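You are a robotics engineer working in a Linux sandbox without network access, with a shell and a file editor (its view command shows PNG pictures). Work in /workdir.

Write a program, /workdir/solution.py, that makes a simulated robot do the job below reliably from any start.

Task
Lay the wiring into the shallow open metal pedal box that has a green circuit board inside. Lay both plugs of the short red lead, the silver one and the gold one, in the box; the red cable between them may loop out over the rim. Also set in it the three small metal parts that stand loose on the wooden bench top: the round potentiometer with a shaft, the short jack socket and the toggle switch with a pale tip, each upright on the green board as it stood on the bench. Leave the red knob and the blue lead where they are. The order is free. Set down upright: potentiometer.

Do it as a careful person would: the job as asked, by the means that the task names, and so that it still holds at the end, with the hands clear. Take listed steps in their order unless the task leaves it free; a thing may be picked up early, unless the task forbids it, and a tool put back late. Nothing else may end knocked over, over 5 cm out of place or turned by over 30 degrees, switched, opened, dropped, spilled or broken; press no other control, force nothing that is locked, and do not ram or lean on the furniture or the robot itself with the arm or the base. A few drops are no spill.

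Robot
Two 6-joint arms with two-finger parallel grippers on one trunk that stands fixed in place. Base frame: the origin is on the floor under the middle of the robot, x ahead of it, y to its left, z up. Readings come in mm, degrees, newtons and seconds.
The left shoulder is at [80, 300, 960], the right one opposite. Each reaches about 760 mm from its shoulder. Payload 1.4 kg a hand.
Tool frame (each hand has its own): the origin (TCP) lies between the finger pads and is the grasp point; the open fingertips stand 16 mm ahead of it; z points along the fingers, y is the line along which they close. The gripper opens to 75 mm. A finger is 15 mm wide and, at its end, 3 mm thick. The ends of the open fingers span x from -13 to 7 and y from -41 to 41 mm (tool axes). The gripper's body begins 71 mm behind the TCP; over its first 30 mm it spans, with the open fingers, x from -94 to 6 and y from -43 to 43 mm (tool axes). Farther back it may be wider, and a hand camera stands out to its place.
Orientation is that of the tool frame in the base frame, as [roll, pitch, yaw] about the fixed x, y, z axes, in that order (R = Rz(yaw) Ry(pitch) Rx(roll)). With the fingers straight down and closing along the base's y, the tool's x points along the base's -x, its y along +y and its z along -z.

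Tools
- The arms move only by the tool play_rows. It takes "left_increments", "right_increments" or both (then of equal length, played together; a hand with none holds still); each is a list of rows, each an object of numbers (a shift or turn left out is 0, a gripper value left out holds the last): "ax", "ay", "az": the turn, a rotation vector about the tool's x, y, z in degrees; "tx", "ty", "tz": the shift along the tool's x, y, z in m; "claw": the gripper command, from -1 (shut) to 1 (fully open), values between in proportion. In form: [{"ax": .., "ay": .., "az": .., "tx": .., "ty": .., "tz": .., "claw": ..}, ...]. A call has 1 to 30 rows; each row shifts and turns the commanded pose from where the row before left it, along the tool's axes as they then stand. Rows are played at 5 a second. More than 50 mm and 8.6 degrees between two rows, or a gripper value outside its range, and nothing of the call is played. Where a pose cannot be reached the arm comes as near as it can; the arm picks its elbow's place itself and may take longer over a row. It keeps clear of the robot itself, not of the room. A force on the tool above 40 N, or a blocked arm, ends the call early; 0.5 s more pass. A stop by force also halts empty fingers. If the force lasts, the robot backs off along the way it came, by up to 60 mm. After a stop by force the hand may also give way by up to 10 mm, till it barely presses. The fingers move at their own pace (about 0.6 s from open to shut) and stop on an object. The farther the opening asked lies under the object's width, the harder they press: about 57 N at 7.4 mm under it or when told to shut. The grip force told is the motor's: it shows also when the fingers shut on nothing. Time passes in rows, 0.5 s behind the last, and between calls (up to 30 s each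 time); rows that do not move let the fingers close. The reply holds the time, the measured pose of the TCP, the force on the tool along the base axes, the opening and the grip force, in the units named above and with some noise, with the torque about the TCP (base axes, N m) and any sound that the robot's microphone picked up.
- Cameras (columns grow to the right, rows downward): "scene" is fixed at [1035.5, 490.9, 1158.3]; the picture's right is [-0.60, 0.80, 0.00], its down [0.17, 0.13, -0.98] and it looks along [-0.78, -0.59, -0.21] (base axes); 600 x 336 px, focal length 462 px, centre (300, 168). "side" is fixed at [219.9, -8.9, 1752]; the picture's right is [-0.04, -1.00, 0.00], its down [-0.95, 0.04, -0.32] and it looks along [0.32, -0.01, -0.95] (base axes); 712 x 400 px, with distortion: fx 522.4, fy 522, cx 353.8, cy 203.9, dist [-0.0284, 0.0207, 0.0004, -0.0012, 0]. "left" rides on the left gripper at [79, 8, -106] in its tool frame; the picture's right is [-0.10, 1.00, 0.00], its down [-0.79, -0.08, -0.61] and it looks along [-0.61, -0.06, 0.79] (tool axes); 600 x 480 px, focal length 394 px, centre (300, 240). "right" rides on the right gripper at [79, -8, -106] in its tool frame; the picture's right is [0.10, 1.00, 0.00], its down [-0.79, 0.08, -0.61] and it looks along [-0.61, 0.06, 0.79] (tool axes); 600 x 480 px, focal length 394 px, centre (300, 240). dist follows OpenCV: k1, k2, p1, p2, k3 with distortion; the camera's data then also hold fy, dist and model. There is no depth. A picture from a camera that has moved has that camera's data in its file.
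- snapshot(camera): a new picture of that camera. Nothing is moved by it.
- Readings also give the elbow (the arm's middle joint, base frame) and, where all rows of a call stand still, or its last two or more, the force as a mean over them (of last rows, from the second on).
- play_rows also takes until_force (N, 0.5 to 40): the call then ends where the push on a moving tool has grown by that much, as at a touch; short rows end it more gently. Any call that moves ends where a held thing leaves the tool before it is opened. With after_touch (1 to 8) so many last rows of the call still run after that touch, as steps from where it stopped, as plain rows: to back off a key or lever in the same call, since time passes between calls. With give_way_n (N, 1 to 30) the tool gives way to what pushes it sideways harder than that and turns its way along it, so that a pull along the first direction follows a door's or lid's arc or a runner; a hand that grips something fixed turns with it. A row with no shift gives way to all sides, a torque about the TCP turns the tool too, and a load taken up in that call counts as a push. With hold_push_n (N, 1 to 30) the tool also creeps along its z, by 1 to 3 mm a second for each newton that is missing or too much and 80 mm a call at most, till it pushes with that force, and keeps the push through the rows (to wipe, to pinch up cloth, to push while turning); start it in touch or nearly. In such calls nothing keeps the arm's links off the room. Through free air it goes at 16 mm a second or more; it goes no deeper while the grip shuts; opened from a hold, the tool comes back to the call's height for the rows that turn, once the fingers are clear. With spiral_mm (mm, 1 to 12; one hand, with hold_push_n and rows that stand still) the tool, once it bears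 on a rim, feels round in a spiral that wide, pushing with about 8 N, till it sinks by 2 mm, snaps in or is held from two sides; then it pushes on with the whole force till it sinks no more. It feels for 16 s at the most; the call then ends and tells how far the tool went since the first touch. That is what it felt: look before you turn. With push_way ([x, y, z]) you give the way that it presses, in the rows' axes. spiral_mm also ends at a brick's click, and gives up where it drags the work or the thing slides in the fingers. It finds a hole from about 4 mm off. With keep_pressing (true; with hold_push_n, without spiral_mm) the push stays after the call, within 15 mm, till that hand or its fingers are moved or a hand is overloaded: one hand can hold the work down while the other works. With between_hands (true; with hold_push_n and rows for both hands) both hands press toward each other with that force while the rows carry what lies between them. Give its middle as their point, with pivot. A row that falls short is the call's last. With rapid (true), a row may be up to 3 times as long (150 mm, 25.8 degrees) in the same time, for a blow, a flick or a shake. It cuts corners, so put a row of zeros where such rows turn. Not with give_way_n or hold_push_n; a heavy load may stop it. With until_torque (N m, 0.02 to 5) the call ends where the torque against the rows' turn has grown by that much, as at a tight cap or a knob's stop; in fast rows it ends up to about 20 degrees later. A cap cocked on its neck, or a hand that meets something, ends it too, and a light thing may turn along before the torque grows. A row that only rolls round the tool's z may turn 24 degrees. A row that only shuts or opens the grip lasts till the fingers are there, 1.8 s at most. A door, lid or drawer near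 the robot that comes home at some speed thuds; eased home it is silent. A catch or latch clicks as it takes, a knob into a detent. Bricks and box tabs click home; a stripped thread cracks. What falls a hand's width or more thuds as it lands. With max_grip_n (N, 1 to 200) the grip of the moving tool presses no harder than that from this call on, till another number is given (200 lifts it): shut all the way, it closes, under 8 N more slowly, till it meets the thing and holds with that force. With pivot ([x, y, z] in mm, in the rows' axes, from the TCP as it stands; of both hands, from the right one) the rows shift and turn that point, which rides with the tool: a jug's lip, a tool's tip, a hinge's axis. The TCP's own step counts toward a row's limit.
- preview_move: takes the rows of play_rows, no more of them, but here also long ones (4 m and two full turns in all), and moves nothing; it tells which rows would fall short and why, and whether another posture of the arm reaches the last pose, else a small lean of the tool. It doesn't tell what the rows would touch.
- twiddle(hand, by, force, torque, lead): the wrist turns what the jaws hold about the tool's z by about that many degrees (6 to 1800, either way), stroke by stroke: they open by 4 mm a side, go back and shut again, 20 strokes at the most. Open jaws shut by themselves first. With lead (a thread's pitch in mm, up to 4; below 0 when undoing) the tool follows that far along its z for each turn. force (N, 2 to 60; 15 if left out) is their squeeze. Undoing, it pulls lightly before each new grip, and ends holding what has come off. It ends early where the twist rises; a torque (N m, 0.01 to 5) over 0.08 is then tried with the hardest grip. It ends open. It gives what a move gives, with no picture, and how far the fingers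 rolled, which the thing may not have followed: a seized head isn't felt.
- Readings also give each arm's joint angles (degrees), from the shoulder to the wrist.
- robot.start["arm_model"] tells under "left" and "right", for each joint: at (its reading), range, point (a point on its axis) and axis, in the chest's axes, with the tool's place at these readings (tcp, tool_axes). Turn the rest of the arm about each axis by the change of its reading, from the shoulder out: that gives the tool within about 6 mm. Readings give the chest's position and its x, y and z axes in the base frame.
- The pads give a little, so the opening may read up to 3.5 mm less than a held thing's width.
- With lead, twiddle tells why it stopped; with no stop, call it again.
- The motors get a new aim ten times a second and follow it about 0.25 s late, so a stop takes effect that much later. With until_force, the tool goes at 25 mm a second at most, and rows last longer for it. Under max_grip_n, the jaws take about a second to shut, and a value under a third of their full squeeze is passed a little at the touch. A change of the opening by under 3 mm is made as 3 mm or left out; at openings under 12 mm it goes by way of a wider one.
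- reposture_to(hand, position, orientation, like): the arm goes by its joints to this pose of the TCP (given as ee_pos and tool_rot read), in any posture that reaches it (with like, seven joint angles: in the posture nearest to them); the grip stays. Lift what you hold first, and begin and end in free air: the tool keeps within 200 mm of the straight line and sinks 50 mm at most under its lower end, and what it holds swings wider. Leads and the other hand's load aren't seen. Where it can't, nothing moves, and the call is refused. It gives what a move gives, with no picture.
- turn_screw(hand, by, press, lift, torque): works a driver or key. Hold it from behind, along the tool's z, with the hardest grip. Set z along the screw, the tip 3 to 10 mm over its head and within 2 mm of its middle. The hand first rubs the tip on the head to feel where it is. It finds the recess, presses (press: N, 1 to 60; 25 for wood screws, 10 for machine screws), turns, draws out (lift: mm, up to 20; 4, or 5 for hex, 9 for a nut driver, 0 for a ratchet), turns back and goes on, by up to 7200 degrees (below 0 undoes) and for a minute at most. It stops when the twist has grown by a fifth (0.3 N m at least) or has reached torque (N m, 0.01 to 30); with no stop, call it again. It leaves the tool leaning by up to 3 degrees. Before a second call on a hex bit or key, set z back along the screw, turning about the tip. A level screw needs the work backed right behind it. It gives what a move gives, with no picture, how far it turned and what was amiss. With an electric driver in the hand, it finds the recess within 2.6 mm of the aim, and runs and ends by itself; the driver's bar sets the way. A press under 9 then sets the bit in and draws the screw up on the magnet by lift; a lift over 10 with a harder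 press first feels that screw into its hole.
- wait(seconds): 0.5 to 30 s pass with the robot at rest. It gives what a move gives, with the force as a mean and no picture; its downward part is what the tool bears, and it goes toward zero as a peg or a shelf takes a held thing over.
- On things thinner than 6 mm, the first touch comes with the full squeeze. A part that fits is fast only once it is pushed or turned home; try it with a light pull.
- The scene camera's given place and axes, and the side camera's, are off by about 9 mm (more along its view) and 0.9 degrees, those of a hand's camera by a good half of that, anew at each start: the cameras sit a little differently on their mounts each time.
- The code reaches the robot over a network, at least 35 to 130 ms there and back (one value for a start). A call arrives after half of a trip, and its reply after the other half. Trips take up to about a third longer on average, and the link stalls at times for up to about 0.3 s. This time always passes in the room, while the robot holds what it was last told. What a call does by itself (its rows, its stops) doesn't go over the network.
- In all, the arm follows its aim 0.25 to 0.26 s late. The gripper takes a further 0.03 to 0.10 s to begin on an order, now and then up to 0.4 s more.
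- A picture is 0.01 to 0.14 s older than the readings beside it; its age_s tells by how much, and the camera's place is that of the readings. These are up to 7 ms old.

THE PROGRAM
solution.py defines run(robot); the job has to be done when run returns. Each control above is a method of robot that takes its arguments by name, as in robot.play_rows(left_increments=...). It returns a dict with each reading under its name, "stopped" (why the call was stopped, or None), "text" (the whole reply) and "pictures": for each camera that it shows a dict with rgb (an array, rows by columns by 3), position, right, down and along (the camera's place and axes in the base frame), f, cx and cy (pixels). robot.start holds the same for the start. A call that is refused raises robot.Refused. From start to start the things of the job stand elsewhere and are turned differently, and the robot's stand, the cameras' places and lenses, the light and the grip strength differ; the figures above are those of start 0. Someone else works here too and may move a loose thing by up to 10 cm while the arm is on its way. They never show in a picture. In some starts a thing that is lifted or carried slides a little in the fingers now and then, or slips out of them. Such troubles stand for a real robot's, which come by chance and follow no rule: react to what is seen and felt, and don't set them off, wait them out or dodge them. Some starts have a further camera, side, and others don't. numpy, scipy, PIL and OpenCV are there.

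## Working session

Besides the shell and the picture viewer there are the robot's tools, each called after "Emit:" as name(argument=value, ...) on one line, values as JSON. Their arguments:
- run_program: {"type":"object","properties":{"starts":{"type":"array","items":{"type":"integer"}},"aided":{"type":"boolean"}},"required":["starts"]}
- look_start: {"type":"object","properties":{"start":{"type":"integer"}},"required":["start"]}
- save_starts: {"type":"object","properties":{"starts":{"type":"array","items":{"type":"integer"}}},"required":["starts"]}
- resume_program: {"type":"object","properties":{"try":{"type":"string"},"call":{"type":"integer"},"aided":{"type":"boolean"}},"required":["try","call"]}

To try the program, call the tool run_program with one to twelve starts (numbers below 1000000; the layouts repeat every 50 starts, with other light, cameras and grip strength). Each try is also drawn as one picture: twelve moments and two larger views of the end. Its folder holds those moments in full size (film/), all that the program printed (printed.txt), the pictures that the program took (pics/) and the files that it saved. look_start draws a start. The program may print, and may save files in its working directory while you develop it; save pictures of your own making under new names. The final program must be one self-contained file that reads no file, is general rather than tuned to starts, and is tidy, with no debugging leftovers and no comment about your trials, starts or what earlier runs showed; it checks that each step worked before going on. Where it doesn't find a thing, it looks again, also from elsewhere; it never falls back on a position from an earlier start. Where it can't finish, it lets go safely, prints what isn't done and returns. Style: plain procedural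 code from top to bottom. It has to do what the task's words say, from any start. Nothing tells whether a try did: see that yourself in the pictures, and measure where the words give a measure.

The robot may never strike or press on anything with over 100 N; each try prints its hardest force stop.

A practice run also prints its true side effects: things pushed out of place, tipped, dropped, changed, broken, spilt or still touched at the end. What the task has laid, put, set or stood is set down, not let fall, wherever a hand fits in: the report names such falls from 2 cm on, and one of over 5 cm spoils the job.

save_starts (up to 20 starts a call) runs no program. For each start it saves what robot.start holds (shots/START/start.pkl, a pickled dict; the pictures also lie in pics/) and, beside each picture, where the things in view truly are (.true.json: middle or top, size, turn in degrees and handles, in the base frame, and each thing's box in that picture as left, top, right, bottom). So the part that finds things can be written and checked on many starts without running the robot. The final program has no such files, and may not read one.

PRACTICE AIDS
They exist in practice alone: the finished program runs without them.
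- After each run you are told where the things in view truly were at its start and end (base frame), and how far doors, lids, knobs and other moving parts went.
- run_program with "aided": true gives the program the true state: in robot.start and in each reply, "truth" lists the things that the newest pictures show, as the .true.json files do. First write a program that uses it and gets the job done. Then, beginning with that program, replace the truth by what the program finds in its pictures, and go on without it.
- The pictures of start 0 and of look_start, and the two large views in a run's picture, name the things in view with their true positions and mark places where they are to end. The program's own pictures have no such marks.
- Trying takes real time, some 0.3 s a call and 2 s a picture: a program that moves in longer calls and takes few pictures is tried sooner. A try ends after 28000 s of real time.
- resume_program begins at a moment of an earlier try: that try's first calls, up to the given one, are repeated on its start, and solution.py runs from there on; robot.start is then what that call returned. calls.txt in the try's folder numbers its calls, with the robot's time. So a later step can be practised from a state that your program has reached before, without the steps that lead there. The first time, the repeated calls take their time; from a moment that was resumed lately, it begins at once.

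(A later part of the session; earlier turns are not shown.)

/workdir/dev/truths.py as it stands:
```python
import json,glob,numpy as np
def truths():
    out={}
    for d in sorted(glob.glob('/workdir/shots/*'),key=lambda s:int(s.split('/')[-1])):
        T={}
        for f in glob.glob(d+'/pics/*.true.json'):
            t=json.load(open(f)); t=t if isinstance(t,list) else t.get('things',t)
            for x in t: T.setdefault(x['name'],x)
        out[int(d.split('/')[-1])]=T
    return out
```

```bash
cd /workdir && cat src/c_see.py src/d_find.py
```

```text
# ---------------------------------------------------------------- pictures

def camera_pose(hand, view, errors=None):
    """Where the camera truly stood for a view."""
    arm = ARM[hand]
    errors = arm["errors"] if errors is None else errors
    p, R = true_pose(hand, view["q"], errors)
    return p + R @ (view["offset"] + arm["mount"]), R @ rot(np.radians(errors[10:])) @ view["axes"]


def look(robot, hand):
    """Take a picture; a view holds it with its camera and the colour maps the finders use."""
    return make_view(hand, robot.snapshot(camera=hand)["pictures"][hand])


def make_view(hand, picture):
    arm = ARM[hand]
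    axes = Rotation.from_matrix(np.array([picture[k] for k in ("right", "down", "along")]).T).as_matrix()
    if "camera" not in arm:
        p, R = arm["read"]
        arm["camera"] = R.T @ (picture["position"] - p), R.T @ axes
    offset, mounting = arm["camera"]
    R = axes @ mounting.T
    rgb = cv2.GaussianBlur(picture["rgb"].astype(np.float32), (0, 0), 0.7)
    logs = np.log(rgb + 8)
    red, yellow = logs[..., 0] - logs[..., 1], logs[..., 1] - logs[..., 2]
    lighter = logs[..., 1] - cv2.blur(logs[..., 1], (21, 21))
    view = {
        "hand": hand, "q": joints(hand, picture["position"] - R @ offset, R), "offset": offset, "axes": mounting,
        "f": picture["f"], "centre": np.array([picture["cx"], picture["cy"]]) - 0.5, "width": arm["width"],
        "rgb": rgb, "green": ramp(-red, 0.25, 0.25) * ramp(yellow, 0.25, 0.15),
        "dots": [ramp(red, 0.4, 0.3), ramp(-yellow, 0, 0.3) * ramp(-red, 0.12, 0.1),
                 ramp(-abs(red - 0.14), -0.24, 0.18) * ramp(yellow, 0.14, 0.1) * ramp(lighter, 0, 0.3)],
    }
    view["eye"], view["R"] = camera_pose(hand, view)
    view["colours"], view["edges"] = colour_maps(red, yellow, logs[..., 1]), edge_maps(rgb)
    return view


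def colour_maps(red, yellow, light):
    """How well each pixel fits each colour, judged against the wood in the same picture."""
    wood = (abs(red - 0.33) < 0.22) & (abs(yellow - 0.47) < 0.27)
    wood |= wood.mean() < 0.01
    red, yellow, light = (image - np.median(image[wood]) for image in (red, yellow, light))
    plain = ramp(-abs(red + 0.22), -0.33, 0.15) * ramp(-abs(yellow + 0.25), -0.4, 0.15)
    grey = ramp(-red - yellow, 0.25, 0.25) * plain * ramp(light, -1.1, 0.4)
    return {
        "wood": ramp(-np.hypot(red, yellow), -0.16, 0.1) * ramp(light, -1.1, 0.4),
        "grey": grey, "metal": np.maximum(grey, 0.4 * plain), "pale": grey * ramp(light, -0.5, 0.6),
        "brass": ramp(yellow, 0.15, 0.2) * ramp(-abs(red - 0.05), -0.3, 0.15),
        "brown": ramp(red, -0.03, 0.15) * ramp(-red, -0.45, 0.2) * ramp(-light, 0.4, 0.4),
        "dark": ramp(-light, 0.5, 0.5) * plain, "red": ramp(red, 0.35, 0.3),
    }


def edge_maps(rgb):
    """Each pixel's edge as a vector of twice its direction, sharp and blurred."""
    red, green, blue = cv2.split(np.log(rgb + 20))
    layers = np.dstack([(red + green + blue) / 3, 1.5 * (red - green), 1.5 * (green - blue)])
    gx, gy = (cv2.Sobel(layers, cv2.CV_32F, *order, scale=1 / 8) for order in ((1, 0), (0, 1)))
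    xx, yy, xy = (gx * gx).sum(-1), (gy * gy).sum(-1), (gx * gy).sum(-1)
    sharp = np.dstack([yy - xx, -2 * xy]) / (xx + yy + 0.03 ** 2)[..., None]
    return sharp, cv2.GaussianBlur(sharp, (0, 0), 1.8)


def project(view, points):
    local = (np.asarray(points) - view["eye"]) @ view["R"]
    return local[..., :2] / np.maximum(local[..., 2:], 1) * view["f"] + view["centre"]


def on_plane(view, pixels, z):
    flat = (np.asarray(pixels, float) - view["centre"]) / view["f"]
    rays = np.concatenate([flat, np.ones_like(flat[..., :1])], -1) @ view["R"].T
    return view["eye"] + rays * (z - view["eye"][2]) / np.minimum(rays[..., 2:], -1e-3)


def sample(image, pixels):
    """The image's values at any array of pixel places; zero outside the picture."""
    count = pixels.size // 2
    grid = np.resize(np.float32(pixels), (count // 256 + 1, 256, 2))
    values = cv2.remap(image, grid, None, cv2.INTER_LINEAR).reshape((-1,) + image.shape[2:])
    return values[:count].reshape(pixels.shape[:-1] + image.shape[2:])


def look_pose(hand, target, distance, swivel=0, least_tilt=0):
    """The steepest pose in reach that shows the target in the part of the picture the fingers leave free."""
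    azimuth = heading(target - ARM[hand]["base"]) + swivel
    for extra in range(0, 200, 20):
        for tilt in range(least_tilt, 50, 3):
            R = tool_axes(azimuth, tilt)
            p = target - R @ (CAMERA + (distance + extra) * np.array([-0.34, 0, 0.94]))
            if lowest(p, R) > BENCH + 95 and slack(hand, p, R) > 4:
                return p, R
    raise Trouble(f"the {hand} hand cannot look at {np.round(target)}")


def look_at(robot, hand, target, distance, swivel=0, least_tilt=0, width=0):
    travel(robot, hand, *look_pose(hand, np.asarray(target, float), distance, swivel, least_tilt), width)
    return look(robot, hand)


# ---------------------------------------------------------------- the box and the calibration

def guess_board(view):
    """Rough poses of the box, best first, from matching the board's pattern to the large green patches."""
    _, _, stats, middles = cv2.connectedComponentsWithStats((view["green"] > 0.5).astype(np.uint8))
    grid = np.mgrid[-55:56, -55:56][::-1].transpose(1, 2, 0) * 2.0
    guesses = []
    for patch, lift in itertools.product(1 + np.argsort(-stats[1:, 4])[:2], (-25, 0, 25)):
        middle = on_plane(view, middles[patch], BENCH + BOARD[2] + lift)
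        if stats[patch, 4] < 300 or norm(middle - view["eye"]) > 700:
            continue
        pixels = project(view, middle + np.pad(grid, ((0, 0), (0, 0), (0, 1))))
        top = np.dstack([sample(image, pixels) for image in [view["green"]] + view["dots"]])
        top[..., 1:] *= cv2.blur(top[..., 0], (9, 9))[..., None] > 0.3
        for yaw, pattern in board_patterns():
            _, score, _, at = cv2.minMaxLoc(cv2.matchTemplate(top, pattern, cv2.TM_CCORR))
            guesses.append((score, middle + np.r_[(np.array(at) - 20) * 2, -BOARD[2]], turn(yaw)))
    return [guess[1:] for guess in sorted(guesses, key=lambda guess: -guess[0])[:4]]


def board_patterns():
    if "patterns" not in WORLD:
        grid = np.mgrid[-35:36, -35:36][::-1].transpose(1, 2, 0) * 2.0
        WORLD["patterns"] = []
        for yaw in range(0, 360, 6):
            local = grid @ turn(yaw)[:2, :2]
            spots = np.exp(-((local[:, :, None] - RESISTORS[:, :2]) ** 2 / [32, 18]).sum(-1))
            layers = [np.clip((BOARD[:2] - abs(local)).min(-1) / 4, -1, 1)]
            layers += [spots @ (2.0 + 4 * (RESISTOR_COLOURS == colour)) - 1 for colour in range(3)]
            WORLD["patterns"].append((yaw, np.dstack(layers).astype(np.float32)))
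    return WORLD["patterns"]


def board_marks(view, p, R, reach):
    """Resistors and board edges near their expected places: (model point, direction, pixel) each."""
    marks = []
    disc = np.mgrid[-12:13, -12:13].reshape(2, -1).T / 12
    for point, colour in zip(RESISTORS, RESISTOR_COLOURS):
        middle = project(view, p + R @ point)
        steps = project(view, p + (point + np.eye(3)) @ R.T) - middle
        spread = steps * np.array([[4 + reach], [1.5 + reach], [1.5]])
        window = np.linalg.cholesky(2 * spread.T @ spread + 2 * np.eye(2))
        pixels = middle + disc @ window.T
        weight = sample(view["dots"][colour], pixels) * (norm(disc) < 1)
        area = sum(abs(np.linalg.det(steps[pair])) * size for pair, size in (([0, 1], 24), ([0, 2], 24), ([1, 2], 9)))
        if 0.35 < weight.sum() * np.linalg.det(window) / 144 / area < 1.7:
            marks += [(point, direction, weight @ pixels / weight.sum()) for direction in np.eye(2)]
    green = np.maximum(view["rgb"][..., 1] - view["rgb"][..., 0], 0) * cv2.dilate(view["green"], np.ones((5, 5)))
    eye = R.T @ (view["eye"] - p)
    for axis, sign, share in itertools.product((0, 1), (-1, 1), np.linspace(-0.9, 0.9, 9)):
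        if eye[2] - BOARD[2] < 0.55 * (sign * eye[axis] - BOARD[axis]):
            continue
        point = BOARD * ([sign, share, 1] if axis == 0 else [share, sign, 1])
        at, along, out = project(view, p + (point + [np.zeros(3), np.eye(3)[1 - axis], np.eye(3)[axis] * sign]) @ R.T)
        along = (along - at) / norm(along - at)
        out = out - at - along * (along @ (out - at))
        steps = np.arange(-int(norm(out) * reach * 2 + 3), int(norm(out) * reach * 2 + 3) + 0.1, 0.5)
        out /= norm(out)
        pixels = at + steps[:, None] * out + np.arange(-2, 3)[:, None, None] * along
        profile = sample(green, pixels).mean(0)
        drop = profile[:-2] - profile[2:]
        if inside(view, pixels).all() and drop.max() > 5 and profile[-1] < 0.5 * profile[0]:
            weight = np.maximum(drop - 0.6 * drop.max(), 0) * (abs(np.arange(len(drop)) - drop.argmax()) < 4)
            marks.append((point, out, at + out * (weight @ steps[1:-1]) / weight.sum()))
    return [np.array(column) for column in zip(*marks)]


def inside(view, pixels):
    return ((pixels > 1) & (pixels < np.array(view["rgb"].shape[1::-1]) - 2)).all(-1)


def fit_board(view, p, R, stiffness=0.07):
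    """Refine a pose of the box; gives the pose and how many marks agree with it."""
    for reach in (4, 3, 2, 1, 1):
        marks = board_marks(view, p, R, reach)
        if not marks or len(marks[0]) < 12:
            return p, R, 0
        points, directions, pixels = marks

        def misses(x):
            seen = project(view, p + x[:3] + points @ (rot(x[3:] / 100) @ R).T)
            return np.r_[((seen - pixels) * directions).sum(1), x * [0.07, 0.07, 0.07, stiffness, stiffness, 0.07]]

        fit = least_squares(misses, np.zeros(6), loss="cauchy", f_scale=0.6 * reach)
        p, R = p + fit.x[:3], rot(fit.x[3:] / 100) @ R
    return p, R, int((abs(fit.fun[:-6]) < 0.8).sum())


def find_board(view, enough=52):
    for p, R in guess_board(view):
        p, R, count = fit_board(view, p, R)
        if count >= enough and R[2, 2] > 0.98:
            return p, R
    return None


def measure_fingers(views):
    """Shift of the camera on its mount, from the fingertips that stay dark in all views; None if unclear."""
    view, brightest = views[-1], np.max([view["rgb"][..., 0] for view in views], axis=0)
    tips = np.array([[TIP[0], sign * (view["width"] / 2 + TIP[1]), TIP[2]] for sign in (-1, 1)])
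    onboard = dict(view, eye=view["offset"], R=view["axes"])
    seen = []
    for tip in tips:
        left, top = np.round(project(onboard, tip)).astype(int) - 45
        patch = cv2.resize(brightest[top:top + 91, left:left + 91], None, fx=3, fy=3)
        ground, finger = np.percentile(patch[:90], 30), np.percentile(patch[-40:], 10)
        _, labels, stats, _ = cv2.connectedComponentsWithStats((patch < (ground + finger) / 2).astype(np.uint8))
        if ground < 1.7 * finger or len(stats) < 2:
            return None
        pixels = np.argwhere(labels == 1 + stats[1:, 4].argmax())[:, ::-1] / 3 + [left - 1 / 3, top - 1 / 3]
        reach = pixels @ -np.array([0.1 * SIDE[view["hand"]], 1]) / 1.005
        end = pixels[reach > reach.max() - 2]
        if not 2.5 < np.ptp(end[:, 0]) < 10 or end[:, 1].min() < top + 2:
            return None
        seen.append(end.mean(0) - [0, 1])
    fit = least_squares(lambda x: (project(onboard, tips - x) - seen).ravel(), np.zeros(3))
    return fit.x if abs(fit.fun).max() < 2.5 and norm(fit.x) < 20 else None


def fit_calibration():
    """Fit the joint errors of both arms and the box's place to all sightings; gives the worst misfit."""
    hands = [hand for hand in ARM if ARM[hand]["sightings"]]
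    spread = np.array([0.7, 1.2, 1.5, 2.5, 2.5, 2.5, 1.2, 1.2, 1.2, 6, 0.5, 0.5, 0.5])
    p0, R0 = WORLD["box"]

    def misses(x):
        p, R = p0 + [x[0], x[1], 0], turn(x[2]) @ R0
        out = []
        for hand, errors in zip(hands, x[3:].reshape(-1, 13)):
            for view, (seen_p, seen_R) in ARM[hand]["sightings"]:
                eye, axes = camera_pose(hand, view, errors)
                out += [(eye + axes @ seen_p - p - UP * BOARD[2]) / 1.2, np.degrees(unrot(axes @ seen_R @ R.T)) / 0.3]
        return np.r_[np.ravel(out), (x[3:].reshape(-1, 13) / spread).ravel()]

    fit = least_squares(misses, np.concatenate([np.zeros(3)] + [ARM[hand]["errors"] for hand in hands]))
    WORLD["box"] = p0 + [fit.x[0], fit.x[1], 0], turn(fit.x[2]) @ R0
    for hand, errors in zip(hands, fit.x[3:].reshape(-1, 13)):
        ARM[hand]["errors"] = errors
    return abs(fit.fun[:-13 * len(hands)]).max()


def add_sighting(view):
    box = find_board(view)
    if box is None:
        return False
    p, R = box
    WORLD.setdefault("box", (np.r_[p[:2], BENCH], turn(heading(R[:, 0]))))
    seen = view["R"].T @ (p + R[:, 2] * BOARD[2] - view["eye"]), view["R"].T @ R
    ARM[view["hand"]]["sightings"].append(({key: view[key] for key in ("q", "offset", "axes")}, seen))
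    WORLD["misfit"] = fit_calibration()
    return True


def calibrate(robot, hand):
    arm = ARM[hand]
    places = [[x, y * SIDE[hand], BENCH] for y in (0, -120, 120) for x in (540, 440, 640)]
    if "box" in WORLD:
        places.insert(0, WORLD["box"][0])
    if not any(add_sighting(look_at(robot, hand, place, 340)) for place in places):
        raise Trouble("the box is not to be found")
    views = []
    for distance, swivel, tilt in ((220, 0, 0), (240, 25, 15), (240, -25, 15), (260, 0, 30),
                                   (300, 15, 0), (300, -15, 0), (200, 10, 25), (200, -10, 25)):
        views.append(look_at(robot, hand, WORLD["box"][0] + UP * BOARD[2], distance, swivel, tilt, 75))
        add_sighting(views[-1])
        mount = measure_fingers(views) if len(views) > 3 else None
        if mount is not None:
            arm["mount"] = mount
            WORLD["misfit"] = fit_calibration()
            return
    raise Trouble(f"the {hand} fingertips do not show clearly")




# ---------------------------------------------------------------- finding the things

def probes(name):
    """Points on a thing's outline with their directions, and points on each cylinder's skin.

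    They are given along the picture's plane, toward the camera and along the thing's axis.
    """
    thing = THINGS[name]
    if "probes" not in thing:
        points, tangents, skins = [], [], []
        for low, high, radius, colour in thing["shape"]:
            if colour is None:
                continue
            count = int((high - low) / 2.5)
            for z, side in itertools.product(np.linspace(low, high, 2 * count + 1)[1::2], (-1, 1)):
                points.append([side * radius, 0, z])
                tangents.append(UP)
            for z, angle in itertools.product((low, high), np.linspace(5, 365, int(radius / 1.6 + 1.5) * 4, False)):
                points.append(radius * level(angle) + UP * z)
                tangents.append(level(angle + 90))
            skin = [radius * level(np.r_[55, 90, 125]) + UP * z for z in np.linspace(low, high, 7)[1::2] if count]
            skin += [0.7 * radius * level(np.arange(0, 360, 60)) + UP * z for z in (low - 0.1, high + 0.1)]
            skins.append((np.vstack(skin).astype(np.float32), colour))
        thing["probes"] = np.float32(points), np.float32(tangents), skins
    return thing["probes"]


def unhidden(name, points, rise):
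    """Which probes the thing does not hide itself; `rise` is the view's share along its axis."""
    rise = np.where(abs(rise) < 1e-3, 1e-3, rise).astype(np.float32)[:, None]
    run = np.sqrt(np.maximum(1 - rise * rise, 1e-6))
    across, toward, z = points.T
    free = True
    for low, high, radius, _ in THINGS[name]["shape"]:
        half = np.sqrt(np.maximum((radius - 0.3) ** 2 - across ** 2, 0))
        first, second = (low - z) / rise, (high - z) / rise
        enter = np.maximum(np.maximum(np.minimum(first, second), (-half - toward) / run), 0)
        free &= np.minimum(np.maximum(first, second), (half - toward) / run) - enter < 0.3
    return free


def match(view, name, p, u, blurred=False):
    """How well the thing's outline and colours agree with the picture at each of many poses, 0 to 1."""
    points, tangents, skins = probes(name)
    origin, axis = np.float32((p - view["eye"]) @ view["R"]), np.float32(u @ view["R"])
    side = unit(np.cross(origin, axis))
    frame = np.stack([side, np.cross(side, axis), axis], 1)
    rise = -(axis * unit(origin)).sum(1)

    def flatten(places):
        local = origin[:, None] + places @ frame
        return local[..., :2] / np.maximum(local[..., 2:], 1)

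    flat, way = flatten(points), tangents @ frame
    dx, dy = np.moveaxis(way[..., :2] - flat * way[..., 2:], -1, 0)
    length = np.hypot(dx, dy) + 1e-6
    edge = sample(view["edges"][blurred], flat * view["f"] + view["centre"])
    weight = unhidden(name, points, rise) / length
    outline = (weight * (edge[..., 0] * (dx * dx - dy * dy) + 2 * edge[..., 1] * dx * dy)).sum(1)
    score = np.maximum(outline / (weight * length ** 2).sum(1), 0)
    for skin, colour in skins:
        free = unhidden(name, skin, rise)
        fits = sample(view["colours"][colour], flatten(skin) * view["f"] + view["centre"])
        score *= np.clip(((fits * free).sum(1) + 0.6) / (free.sum(1) + 1) / 0.6, 0.1, 1) ** (1 / len(skins))
    return score


def refine(view, name, p, u, shift=(3, 3, 1.5), lean=(0, 0, 0)):
    """Best pose near a guess, with its score; `shift` and `lean` are how far origin and axis may be off."""
    scale = np.r_[shift, np.radians(lean)]
    middle, spread = np.zeros(6), np.eye(6)
    for step in range(10):
        tries = middle + RANDOM.normal(size=(400 if step < 2 else 150, 6)) @ spread.T
        tries[0] = middle
        ps, us = p + tries[:, :3] * scale[:3], unit(u + tries[:, 3:] * scale[3:])
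        scores = match(view, name, ps, us, blurred=step < 3)
        order = np.argsort(0.004 * (tries ** 2).sum(1) - scores)
        best = tries[order[:20]]
        spread = np.linalg.cholesky((best - middle).T @ (best - middle) / 20 + 1e-3 * np.eye(6))
        middle = best[:8].mean(0)
    return ps[order[0]], us[order[0]], scores[order[0]]


def rest_poses(name):
    """Heights of the origin over the floor, with the axes the thing may have there."""
    if name in PLUGS:
        return [(PLUG_RADIUS, axis) for axis in level(np.arange(0, 360, 8))]
    return [(0, UP)]


def search(view, name, floor, middle, radius):
    """The best pose of a thing resting on a floor within `radius` of a place, with its score."""
    grid = np.mgrid[-radius:radius:2.5, -radius:radius:2.5, :1].reshape(3, -1).T
    grid = grid[norm(grid) < radius] + np.r_[middle[:2], floor]
    grid = grid[inside(view, project(view, grid + UP * 8)) & (norm(grid - view["eye"]) < 480)]
    if len(grid) and floor < BENCH + 10:
        grid = grid[over_box(grid) < 0]
    if len(grid) and floor < BENCH + 10:
        around = project(view, grid[:, None] + 24 * level(np.arange(0, 360, 30)))
        grid = grid[sample(view["colours"]["wood"], around).mean(1) > 0.35]
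    cues = [(z, cv2.dilate(view["colours"][colour], np.ones((7, 7)))) for z, colour in THINGS[name]["cues"]]
    poses = [np.zeros((0, 6))]
    for height, axis in rest_poses(name):
        places = grid + UP * height
        for z, colour in cues:
            places = places[sample(colour, project(view, places[:, None] + z * axis))[:, 0] > 0.5]
        poses.append(np.c_[places, np.tile(axis, (len(places), 1))])
    poses = np.vstack(poses)
    found = [(None, None, 0)]
    if len(poses):
        chunks = np.array_split(poses, len(poses) // 2000 + 1)
        scores = np.concatenate([match(view, name, chunk[:, :3], chunk[:, 3:], blurred=True) for chunk in chunks])
        while len(found) < 5 and scores.max() > 0.08:
            p, u = poses[scores.argmax()].reshape(2, 3)
            found.append(refine(view, name, p, u, (2, 2, 1.5), (4, 4, 1) if name in PLUGS else (0, 0, 0)))
            scores[norm(poses[:, :3] - p) < 8] = 0
    return max(found, key=lambda pose: pose[2])


def over_box(points):
    """How far places lie inside the box's rim; negative outside."""
    p, R = WORLD["box"]
    return (RIM[:2] - abs((points - p) @ R)[..., :2]).min(-1)
```

```bash
cd /workdir && cat src/e_plan.py dev/hooks.py dev/off.py dev/t10.py; ls dev runs; cat dev/e8*.py
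```

```text
# ---------------------------------------------------------------- planning

def surface(name, p, u):
    """Points all over a thing."""
    side = unit(np.cross(u, [0.6, 0.7, 0.4]))
    ring = level(np.arange(0, 360, 45)) @ [side, np.cross(u, side), u]
    return np.vstack([p + z * u + radius * ring for low, high, radius, _ in THINGS[name]["shape"]
                      for z in np.linspace(low, high, int((high - low) / 8) + 2)])


def obstacles(without=None):
    """Points on the box and on all known things but one."""
    p, R = WORLD["box"]
    edge = np.array([[a, b] for a in np.linspace(-1, 1, 19) for b in (-1, 1)])
    walls = [np.c_[RIM[:2] * sides, np.full(len(edge), z)] for sides in (edge, edge[:, ::-1]) for z in (14, RIM[2])]
    points = p + np.vstack(walls + [POSTS + 3 * level(angle) for angle in (0, 90, 180, 270)]) @ R.T
    return np.vstack([points] + [surface(name, *SEEN[name]) for name in SEEN if name != without])


def beside(points, p, u, first, last):
    """Level distance of points from the stretch of the line p + s * u between two values of s."""
    offset = points - p
    along = np.clip((offset * u).sum(-1), first, last)
    return norm((offset - along[..., None] * u)[..., :2])


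def clear_height(start, end, without=None):
    """A height at which the hand passes over everything on its way."""
    points, way = obstacles(without), (end - start) * [1, 1, 0]
    near = beside(points, start, unit(way), 0, norm(way)) < 50
    return max(points[near, 2].max(initial=0), BENCH + 30) + 11


def hand_room(p, R, width, points):
    """Distance from the hand at each of many poses to the nearest of the points."""
    local = np.float32(points - p[:, None]) @ np.float32(R)
    x, y, z = np.moveaxis(local, -1, 0)
    back = np.interp(z, [-71, -48, -28, -3, 16], [-94, -90, -50, -25, -8])
    thickness = np.interp(z, [-50, -40, -3, 16], [32, 27, 8, 3])
    fingers = np.max([x - 7 - 40 * ramp(-z, 100, 20), 0.7 * (back - x),
                      0.9 * (abs(y) - width / 2 - thickness), z - TIP[2]], axis=0)
    return np.minimum(fingers, norm(local - CAMERA) - 17).min(1)


def plan_hand(hand, name, target, in_hand, width, misfit):
    """The pose of least cost that brings a point of the hand to a target: (cost, position, axes)."""
    swivel, tilt, lean = np.mgrid[-72:73:4, 24:59:2, -10:11:5].reshape(3, -1)
    R = tool_axes(heading(target - ARM[hand]["base"]) + swivel, tilt, lean)
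    p = target - R @ in_hand
    reach = np.minimum(slack(hand, p, R), slack(hand, p + UP * 24, R))
    cost = misfit(R, tilt) + 0.04 * abs(swivel) + 0.2 * abs(lean) + 0.3 * np.maximum(10 - reach, 0)
    cost[(reach < 0.5) | ((p + R @ CAMERA)[:, 2] < BENCH + 33)] = np.inf
    best = np.argsort(cost)[:700]
    room = hand_room(p[best], R[best], width, obstacles(name))
    cost = cost[best] + np.maximum(9 - room, 0) + 4 * np.maximum(3 - room, 0)
    if cost.min() == np.inf:
        raise Trouble(f"the {hand} arm does not reach {np.round(target)}")
    return cost.min(), p[best[cost.argmin()]], R[best[cost.argmin()]]


def pad(name):
    return PAD_END if name in PLUGS else PAD


def grip_point(name):
    p, u = SEEN[name]
    return p + u * THINGS[name]["grip"]


def plan_grasp(hand, name, wanted_tilt):
    """Axes and opening of the hand for gripping a thing across its axis."""
    u = SEEN[name][1]

    def misfit(R, tilt):
        skew = abs(angle_between(R[:, :, 1], u) - 90)
        return skew * (0.1 + skew / 50 if name in PLUGS else 2) + 0.03 * (tilt - wanted_tilt) ** 2

    plans = []
    for spare, penalty in ((22, 0), (15, 3), (9, 8)):
        width = THINGS[name]["width"] + spare
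        cost, _, R = plan_hand(hand, name, grip_point(name), pad(name), width, misfit)
        plans.append((cost + penalty, R, width))
    return min(plans, key=lambda plan: plan[0])[1:]


def plan_release(hand, name, origin, axis, p, u):
    """The pose of the hand that gives the thing in it the pose (p, u)."""
    now = true_pose(hand)[1]

    def misfit(R, _):
        return 0.05 * angle_between(R @ axis, u) ** 2 + 0.02 * angle_between(R[:, :, 1], now[:, 1])

    return plan_hand(hand, name, p, origin, THINGS[name]["width"] + 10, misfit)[1:]


def plan_tilt(hand, name, p, u):
    """The tilt at which to grip a thing so that the hand can give it the pose (p, u)."""
    def misfit(R, tilt):
        return 0.02 * (tilt - 36) ** 2 + abs(angle_between(R[:, :, 1], u) - 90)

    R = plan_hand(hand, name, p + u * THINGS[name]["grip"], pad(name), THINGS[name]["width"] + 10, misfit)[2]
    return angle_between(R[:, 2], -UP)


def layout_gaps(poses):
    """For arrangements of the five things, how far each may be off before it meets something or leaves the board."""
    box, R = WORLD["box"]
    posts = box + POSTS @ R.T
    radius = {name: THINGS[name]["shape"][0][2] for name in PARTS}

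    def inset(points, outline):
        return (outline[:2] - abs((points - box) @ R)[..., :2]).min(-1)

    def left_of_silver(points):
        p, u = poses[PLUGS[0]]
        return np.cross(u, points - p)[..., 2]

    p, u = poses[PLUGS[1]]
    gaps = [-left_of_silver(p + s * u) - room for s, room in ((-46, 7), (-20, 14), (0, 19), (20, 14), (50, 14))]
    for name, other in itertools.combinations(PARTS, 2):
        gaps.append(norm((poses[name][0] - poses[other][0])[..., :2]) - radius[name] - radius[other])
    for name in PARTS:
        p = poses[name][0]
        gaps += [inset(p, BOARD) - radius[name] + 4, left_of_silver(p)]
        gaps += [norm((p - post)[..., :2]) - radius[name] - 2.5 for post in posts]
    for plug in PLUGS:
        p, u = poses[plug]
        gaps += [inset(p + s * u, BOARD) + 1 for s in (-15, 10)]
        gaps += [inset(p - 46 * u, RIM) - 2, inset(p + 20 * u, RIM) - 6]
        for post in posts:
            gaps += [beside(post, p, u, -3, 6) - 14, beside(post, p, u, -17, 17) - 9, beside(post, p, u, -46, 70) - 5]
        for name in PARTS:
            part = poses[name][0]
            gaps += [beside(part, p, u, -12, 2) - THINGS[name]["room"], beside(part, p, u, -46, 80) - radius[name] - 5]
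    return np.array(np.broadcast_arrays(*gaps))


def layout_cost(names, genes):
    """Poses and cost of arrangements; the genes are a place on the board and a heading for each thing."""
    box, R = WORLD["box"]
    poses = {name: SEEN[name] for name in PLACED}
    cost = 0
    for name, gene in zip(names, np.moveaxis(genes, 1, 0)):
        p = box + gene[:, :2] @ R[:, :2].T + UP * BOARD[2]
        if name in PLUGS:
            poses[name] = p + UP * PLUG_RADIUS, level(gene[:, 2])
            axes = tool_axes(gene[:, 2], 46)
            cost += np.maximum(22 - slack("right", p + UP * 32 - axes @ PAD_END, axes), 0) ** 2 / 100
            cost += ((gene[:, 2] - 8) / 50) ** 2
        else:
            poses[name] = p, np.tile(UP, (len(p), 1))
            cost += np.maximum(norm((p - ARM["left"]["base"])[:, :2]) - 620, 0) ** 2 / 2000
    cost += (angle_between(*(poses[plug][1] for plug in PLUGS)) / 22) ** 2
    return poses, cost + (np.logaddexp(0, (5 - layout_gaps(poses)) / 2) ** 2).sum(0)


def plan_layout():
    """Poses on the board for the things not yet placed: the best of several evolved populations."""
    names = [name for name in THINGS if name not in PLACED]
    spread = np.r_[BOARD[:2], 50]
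    genes = RANDOM.uniform(-1, 1, (16, 100, len(names), 3)) * spread
    for generation in range(70):
        poses, cost = layout_cost(names, genes.reshape(-1, len(names), 3))
        best = np.argsort(cost.reshape(16, -1), axis=1)[:, :10].repeat(10, axis=1)
        changes = RANDOM.normal(size=genes.shape) * (RANDOM.random(genes.shape) < 0.3)
        genes = genes[np.arange(16)[:, None], best] + changes * spread * 0.6 * 0.945 ** generation
    return {name: (poses[name][0][cost.argmin()], poses[name][1][cost.argmin()]) for name in names}
# ---- dev hooks
import pickle, time
LOG=[]
def note(*a):
    with open('notes.txt','a') as f: print(*a,file=f)
np.set_printoptions(precision=1,suppress=True,linewidth=200)
class Spy:
    def __init__(s,r): s.r=r; s.start=r.start; s.Refused=r.Refused; s.truth=r.start.get('truth'); s.n=0; s.t=0
    def __getattr__(s,k):
        f=getattr(s.r,k)
        def g(**kw):
            r=f(**kw); s.n+=1; s.t=r.get('t',s.t)
            if r.get('truth'): s.truth=r['truth']
            if k=='snapshot' and kw['camera'] in ARM:
                h=kw['camera']; pic=dict(r['pictures'][h]); pic['png']=cv2.imencode('.png',pic.pop('rgb'))[1]
                LOG.append(dict(h=h,pic=pic,n=s.n,t=s.t,truth=r.get('truth'),arm={a:(list(b) if isinstance(b,list) else b) for a,b in ARM[h].items()},world=pickle.loads(pickle.dumps({a:b for a,b in WORLD.items() if a!='patterns'})),tag=TAG[0]))
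            if k=='play_rows' and 'sound' in r['text']: note('SOUND',[l for l in r['text'].split('\n') if 'sound' in l])
            return r
        return g
TAG=['']
def save(): pickle.dump(LOG,open('log.pkl','wb'))
def tru(robot,name):
    T={t['name']:t for t in robot.truth}; b=T['open pedal chassis']; t=T[name]
    p,R=WORLD['box']; Rb=turn(b['yaw'])
    loc=Rb.T@(np.array(t['centre'])-b['centre']+[0,0,20])
    return p+R@loc,loc,t
# offline helpers: load the source and logs
import pickle,sys,cv2,numpy as np,glob,os
os.chdir('/workdir')
G=globals()
for f in sorted(glob.glob('src/[a-x]_*.py')): exec(compile(open(f).read(),f,'exec'),G)
np.set_printoptions(precision=1,suppress=True,linewidth=200)
def load(run): return pickle.load(open(glob.glob('runs/%s*/log.pkl'%run)[0] if not run.endswith('.pkl') else run,'rb'))
def view_of(e,final=None):
    h=e['h']; ARM[h]=dict(e['arm'])
    if final is not None:
        last=[x for x in final if x['h']==h][-1]['arm']; ARM[h]['errors']=last['errors']; ARM[h]['mount']=last['mount']
    pats=WORLD.get('patterns'); WORLD.clear(); WORLD.update((final[-1] if final else e)['world'])
    if pats: WORLD['patterns']=pats
    pic=dict(e['pic']); pic['rgb']=cv2.imdecode(pic['png'],1)
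    v=make_view(h,pic); v['raw']=pic['rgb']; return v
def crop(v,centre,half,size=600,draw=None):
    """upright crop around a world point with polylines"""
    c=project(v,centre); s=size/(2*half)
    M=np.array([[-s,0,size/2+s*c[0]],[0,-s,size/2+s*c[1]]])
    im=cv2.warpAffine(v['raw'],M,(size,size),flags=cv2.INTER_CUBIC)[...,::-1].copy()
    for pts,col in draw or []:
        px=project(v,np.asarray(pts,float))@M[:,:2].T+M[:,2]
        if len(px)==1: cv2.circle(im,tuple(np.round(px[0]).astype(int)),2,col,-1)
        else: cv2.polylines(im,[np.round(px*16).astype(np.int32)],False,col,1,cv2.LINE_AA,4)
    return im
def sheet(ims,cols,name='m.png'):
    ims=list(ims)
    while len(ims)%cols: ims.append(ims[0]*0)
    cv2.imwrite('/workdir/'+name,np.vstack([np.hstack(ims[i:i+cols]) for i in range(0,len(ims),cols)]))
def label(im,t,row=0):
    cv2.putText(im,t,(4,14+14*row),0,.42,(0,255,255),1); return im
def rect(p,R,hx,hy,z): return [p+R@[a*hx,b*hy,z] for a,b in((1,1),(1,-1),(-1,-1),(-1,1),(1,1))]
exec(open('/workdir/dev/off.py').read()); exec(open('/workdir/dev/truths.py').read())
import time
NAMES={'jack':'spare jack','potentiometer':'potentiometer','toggle':'spare toggle','silver plug':'red lead silver plug','gold plug':'red lead gold plug'}
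st=pickle.load(open('shots/0/start.pkl','rb'))
for h in SIDE: set_up_arm(h,st)
ims=[]
for s,T in truths().items():
    b=T['open pedal chassis']; WORLD['box']=(np.r_[b['centre'][:2],BENCH],turn(b['yaw'])); SEEN.clear(); PLACED.clear()
    for n,k in NAMES.items():
        if k in T: SEEN[n]=(np.r_[T[k]['centre'][:2],BENCH]+([12,0,7.5] if n in PLUGS else 0),level(0.) if n in PLUGS else UP)
    t0=time.time(); lay=plan_layout(); dt=time.time()-t0; g=layout_gaps(lay); out=[]
    for n in THINGS:
        h='right' if n in PLUGS else 'left'
        try:
            tilt=plan_tilt(h,n,*lay[n]); o='%s t%.0f'%(n[:3],tilt)
            if n in SEEN:
                R,w=plan_grasp(h,n,tilt); p=grip_point(n)-R@pad(n)
                o+=' g%.0f sw%.0f w%.0f r%.0f'%(angle_between(R[:,2],-UP),heading(R[:,2])-heading(p-ARM[h]['base']),w-THINGS[n]['width'],hand_room(p[None],R[None],w,obstacles(n))[0])
                origin,axis=R.T@(SEEN[n][0]-p),R.T@SEEN[n][1]
                p,R=plan_release(h,n,origin,axis,*lay[n]); o+=' m%.0f r%.0f'%(angle_between(R@axis,lay[n][1]),hand_room(p[None],R[None],THINGS[n]['width']+10,obstacles(n))[0])
        except Trouble as e: o=n+' FAIL'
        out.append(o); SEEN[n]=lay[n]
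    print(s,'%.1fs gap %.1f hd %.0f'%(dt,g.min(),heading(lay['gold plug'][1])),' | '.join(out))
    im=np.full((250,260,3),255,np.uint8); bp,bR=WORLD['box']; P=lambda q:(int(130-(q[1]-bp[1])*1.6),int(135-(q[0]-bp[0])*1.6))
    for hx,hy in (RIM[:2],BOARD[:2]): cv2.polylines(im,[np.array([P(q) for q in rect(bp,bR,hx,hy,0)])],True,(0,150,0),1)
    for q in POSTS: cv2.circle(im,P(bp+bR@q),4,(0,150,200),-1)
    for n,(p,u) in lay.items():
        if n in PLUGS:
            for lo,hi,r,_ in THINGS[n]['shape']: cv2.polylines(im,[np.array([P(q) for q in rect(p+u*(lo+hi)/2,turn(heading(u)),(hi-lo)/2,r,0)])],True,(0,0,0),1)
        else: cv2.circle(im,P(p),int(THINGS[n]['shape'][0][2]*1.6),(200,0,0),1); cv2.putText(im,n[0],P(p),0,.4,(0,0,0))
    ims.append(label(im,str(s)))
sheet(ims,7)
dev:
box0.py
boxfits.pkl
crop.py
e2.py
e3.py
e4.py
e5.py
e6.py
e7.py
e8.py
hooks.py
kin.py
lib0.py
m0.py
mont.py
off.py
reach.py
t1.py
t10.py
t2.py
t3.py
t4.py
t5.py
t6.py
t7.py
t8.py
t9.py
t_arm.py
t_box.py
t_cal.py
t_col.py
truths.py
vis0.py

runs:
003_start0
004_start0
005_start0
005_start14
005_start22
006_start0
007_start0
008_start0
009_start0
010_start0
011_start0
012_start0
def run(robot):
    robot=Spy(robot)
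    try: main(robot)
    finally: save()
def main(robot):
    for h in SIDE:
        set_up_arm(h,robot.start); make_view(h,robot.start['pictures'][h])
        p,R=true_pose(h); glide(robot,h,p+[-30,0,90],R,pace=25); park(robot,h)
    h='left'
    calibrate(robot,h); note(h,ARM[h]['errors'],ARM[h]['mount'],len(ARM[h]['sightings']),WORLD['misfit'],WORLD['box'][0],heading(WORLD['box'][1][:,0]))
    for name,cases in (('potentiometer',[(14,0,44,25),(14,5,44,25),(14,-4,44,25),(14,3,25,25),(14,3,44,7),(3,2,35,25)]),('spare jack',[(6,0,44,25),(6,4,44,25),(6,-4,44,25),(6,2,25,25)]),('spare toggle',[(24,0,44,25),(24,5,44,25),(20,-4,44,25),(5,2,40,25)])):
        TAG[0]='survey'; look_at(robot,h,[540,130,BENCH],280)
        TAG[0]=name
        for g,along,tilt,force in cases:
            c=tru(robot,name)[0]; az=heading(c-ARM[h]['base'])+(12 if 'toggle' in name else 0)
            R=tool_axes(az,tilt); p=np.r_[c[:2],BENCH+g]+turn(az)[:,0]*along-R@(TIP*[1,0,1])
            travel(robot,h,p+UP*38,R,40); look(robot,h); glide(robot,h,p,R,pace=5); settle(robot,h,p,R); look(robot,h)
            def rel():
                c,_,t=tru(robot,name); q,Q=true_pose(h); return turn(-az)@(np.r_[c[:2],t['foot_top_z'][0]]-q-Q@(TIP*[1,0,1])),t['tilt'],np.array(t['centre'])
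            a=rel(); set_fingers(robot,h,0,max_grip_n=force); look(robot,h); b=rel(); w=ARM[h]['width']
            glide(robot,h,p+UP*12,R,pace=5); look(robot,h); d=rel()
            glide(robot,h,p,R,pace=4); settle(robot,h,p,R); set_fingers(robot,h,40); glide(robot,h,p+UP*38,R); look(robot,h)
            note(name,(g,along,tilt,force),'before',*a[:2],'closed',*b[:2],'moved',turn(-az)@(b[2]-a[2]),'w',w,'lifted',*d[:2],'end tilt',rel()[1])
    park(robot,h)
```

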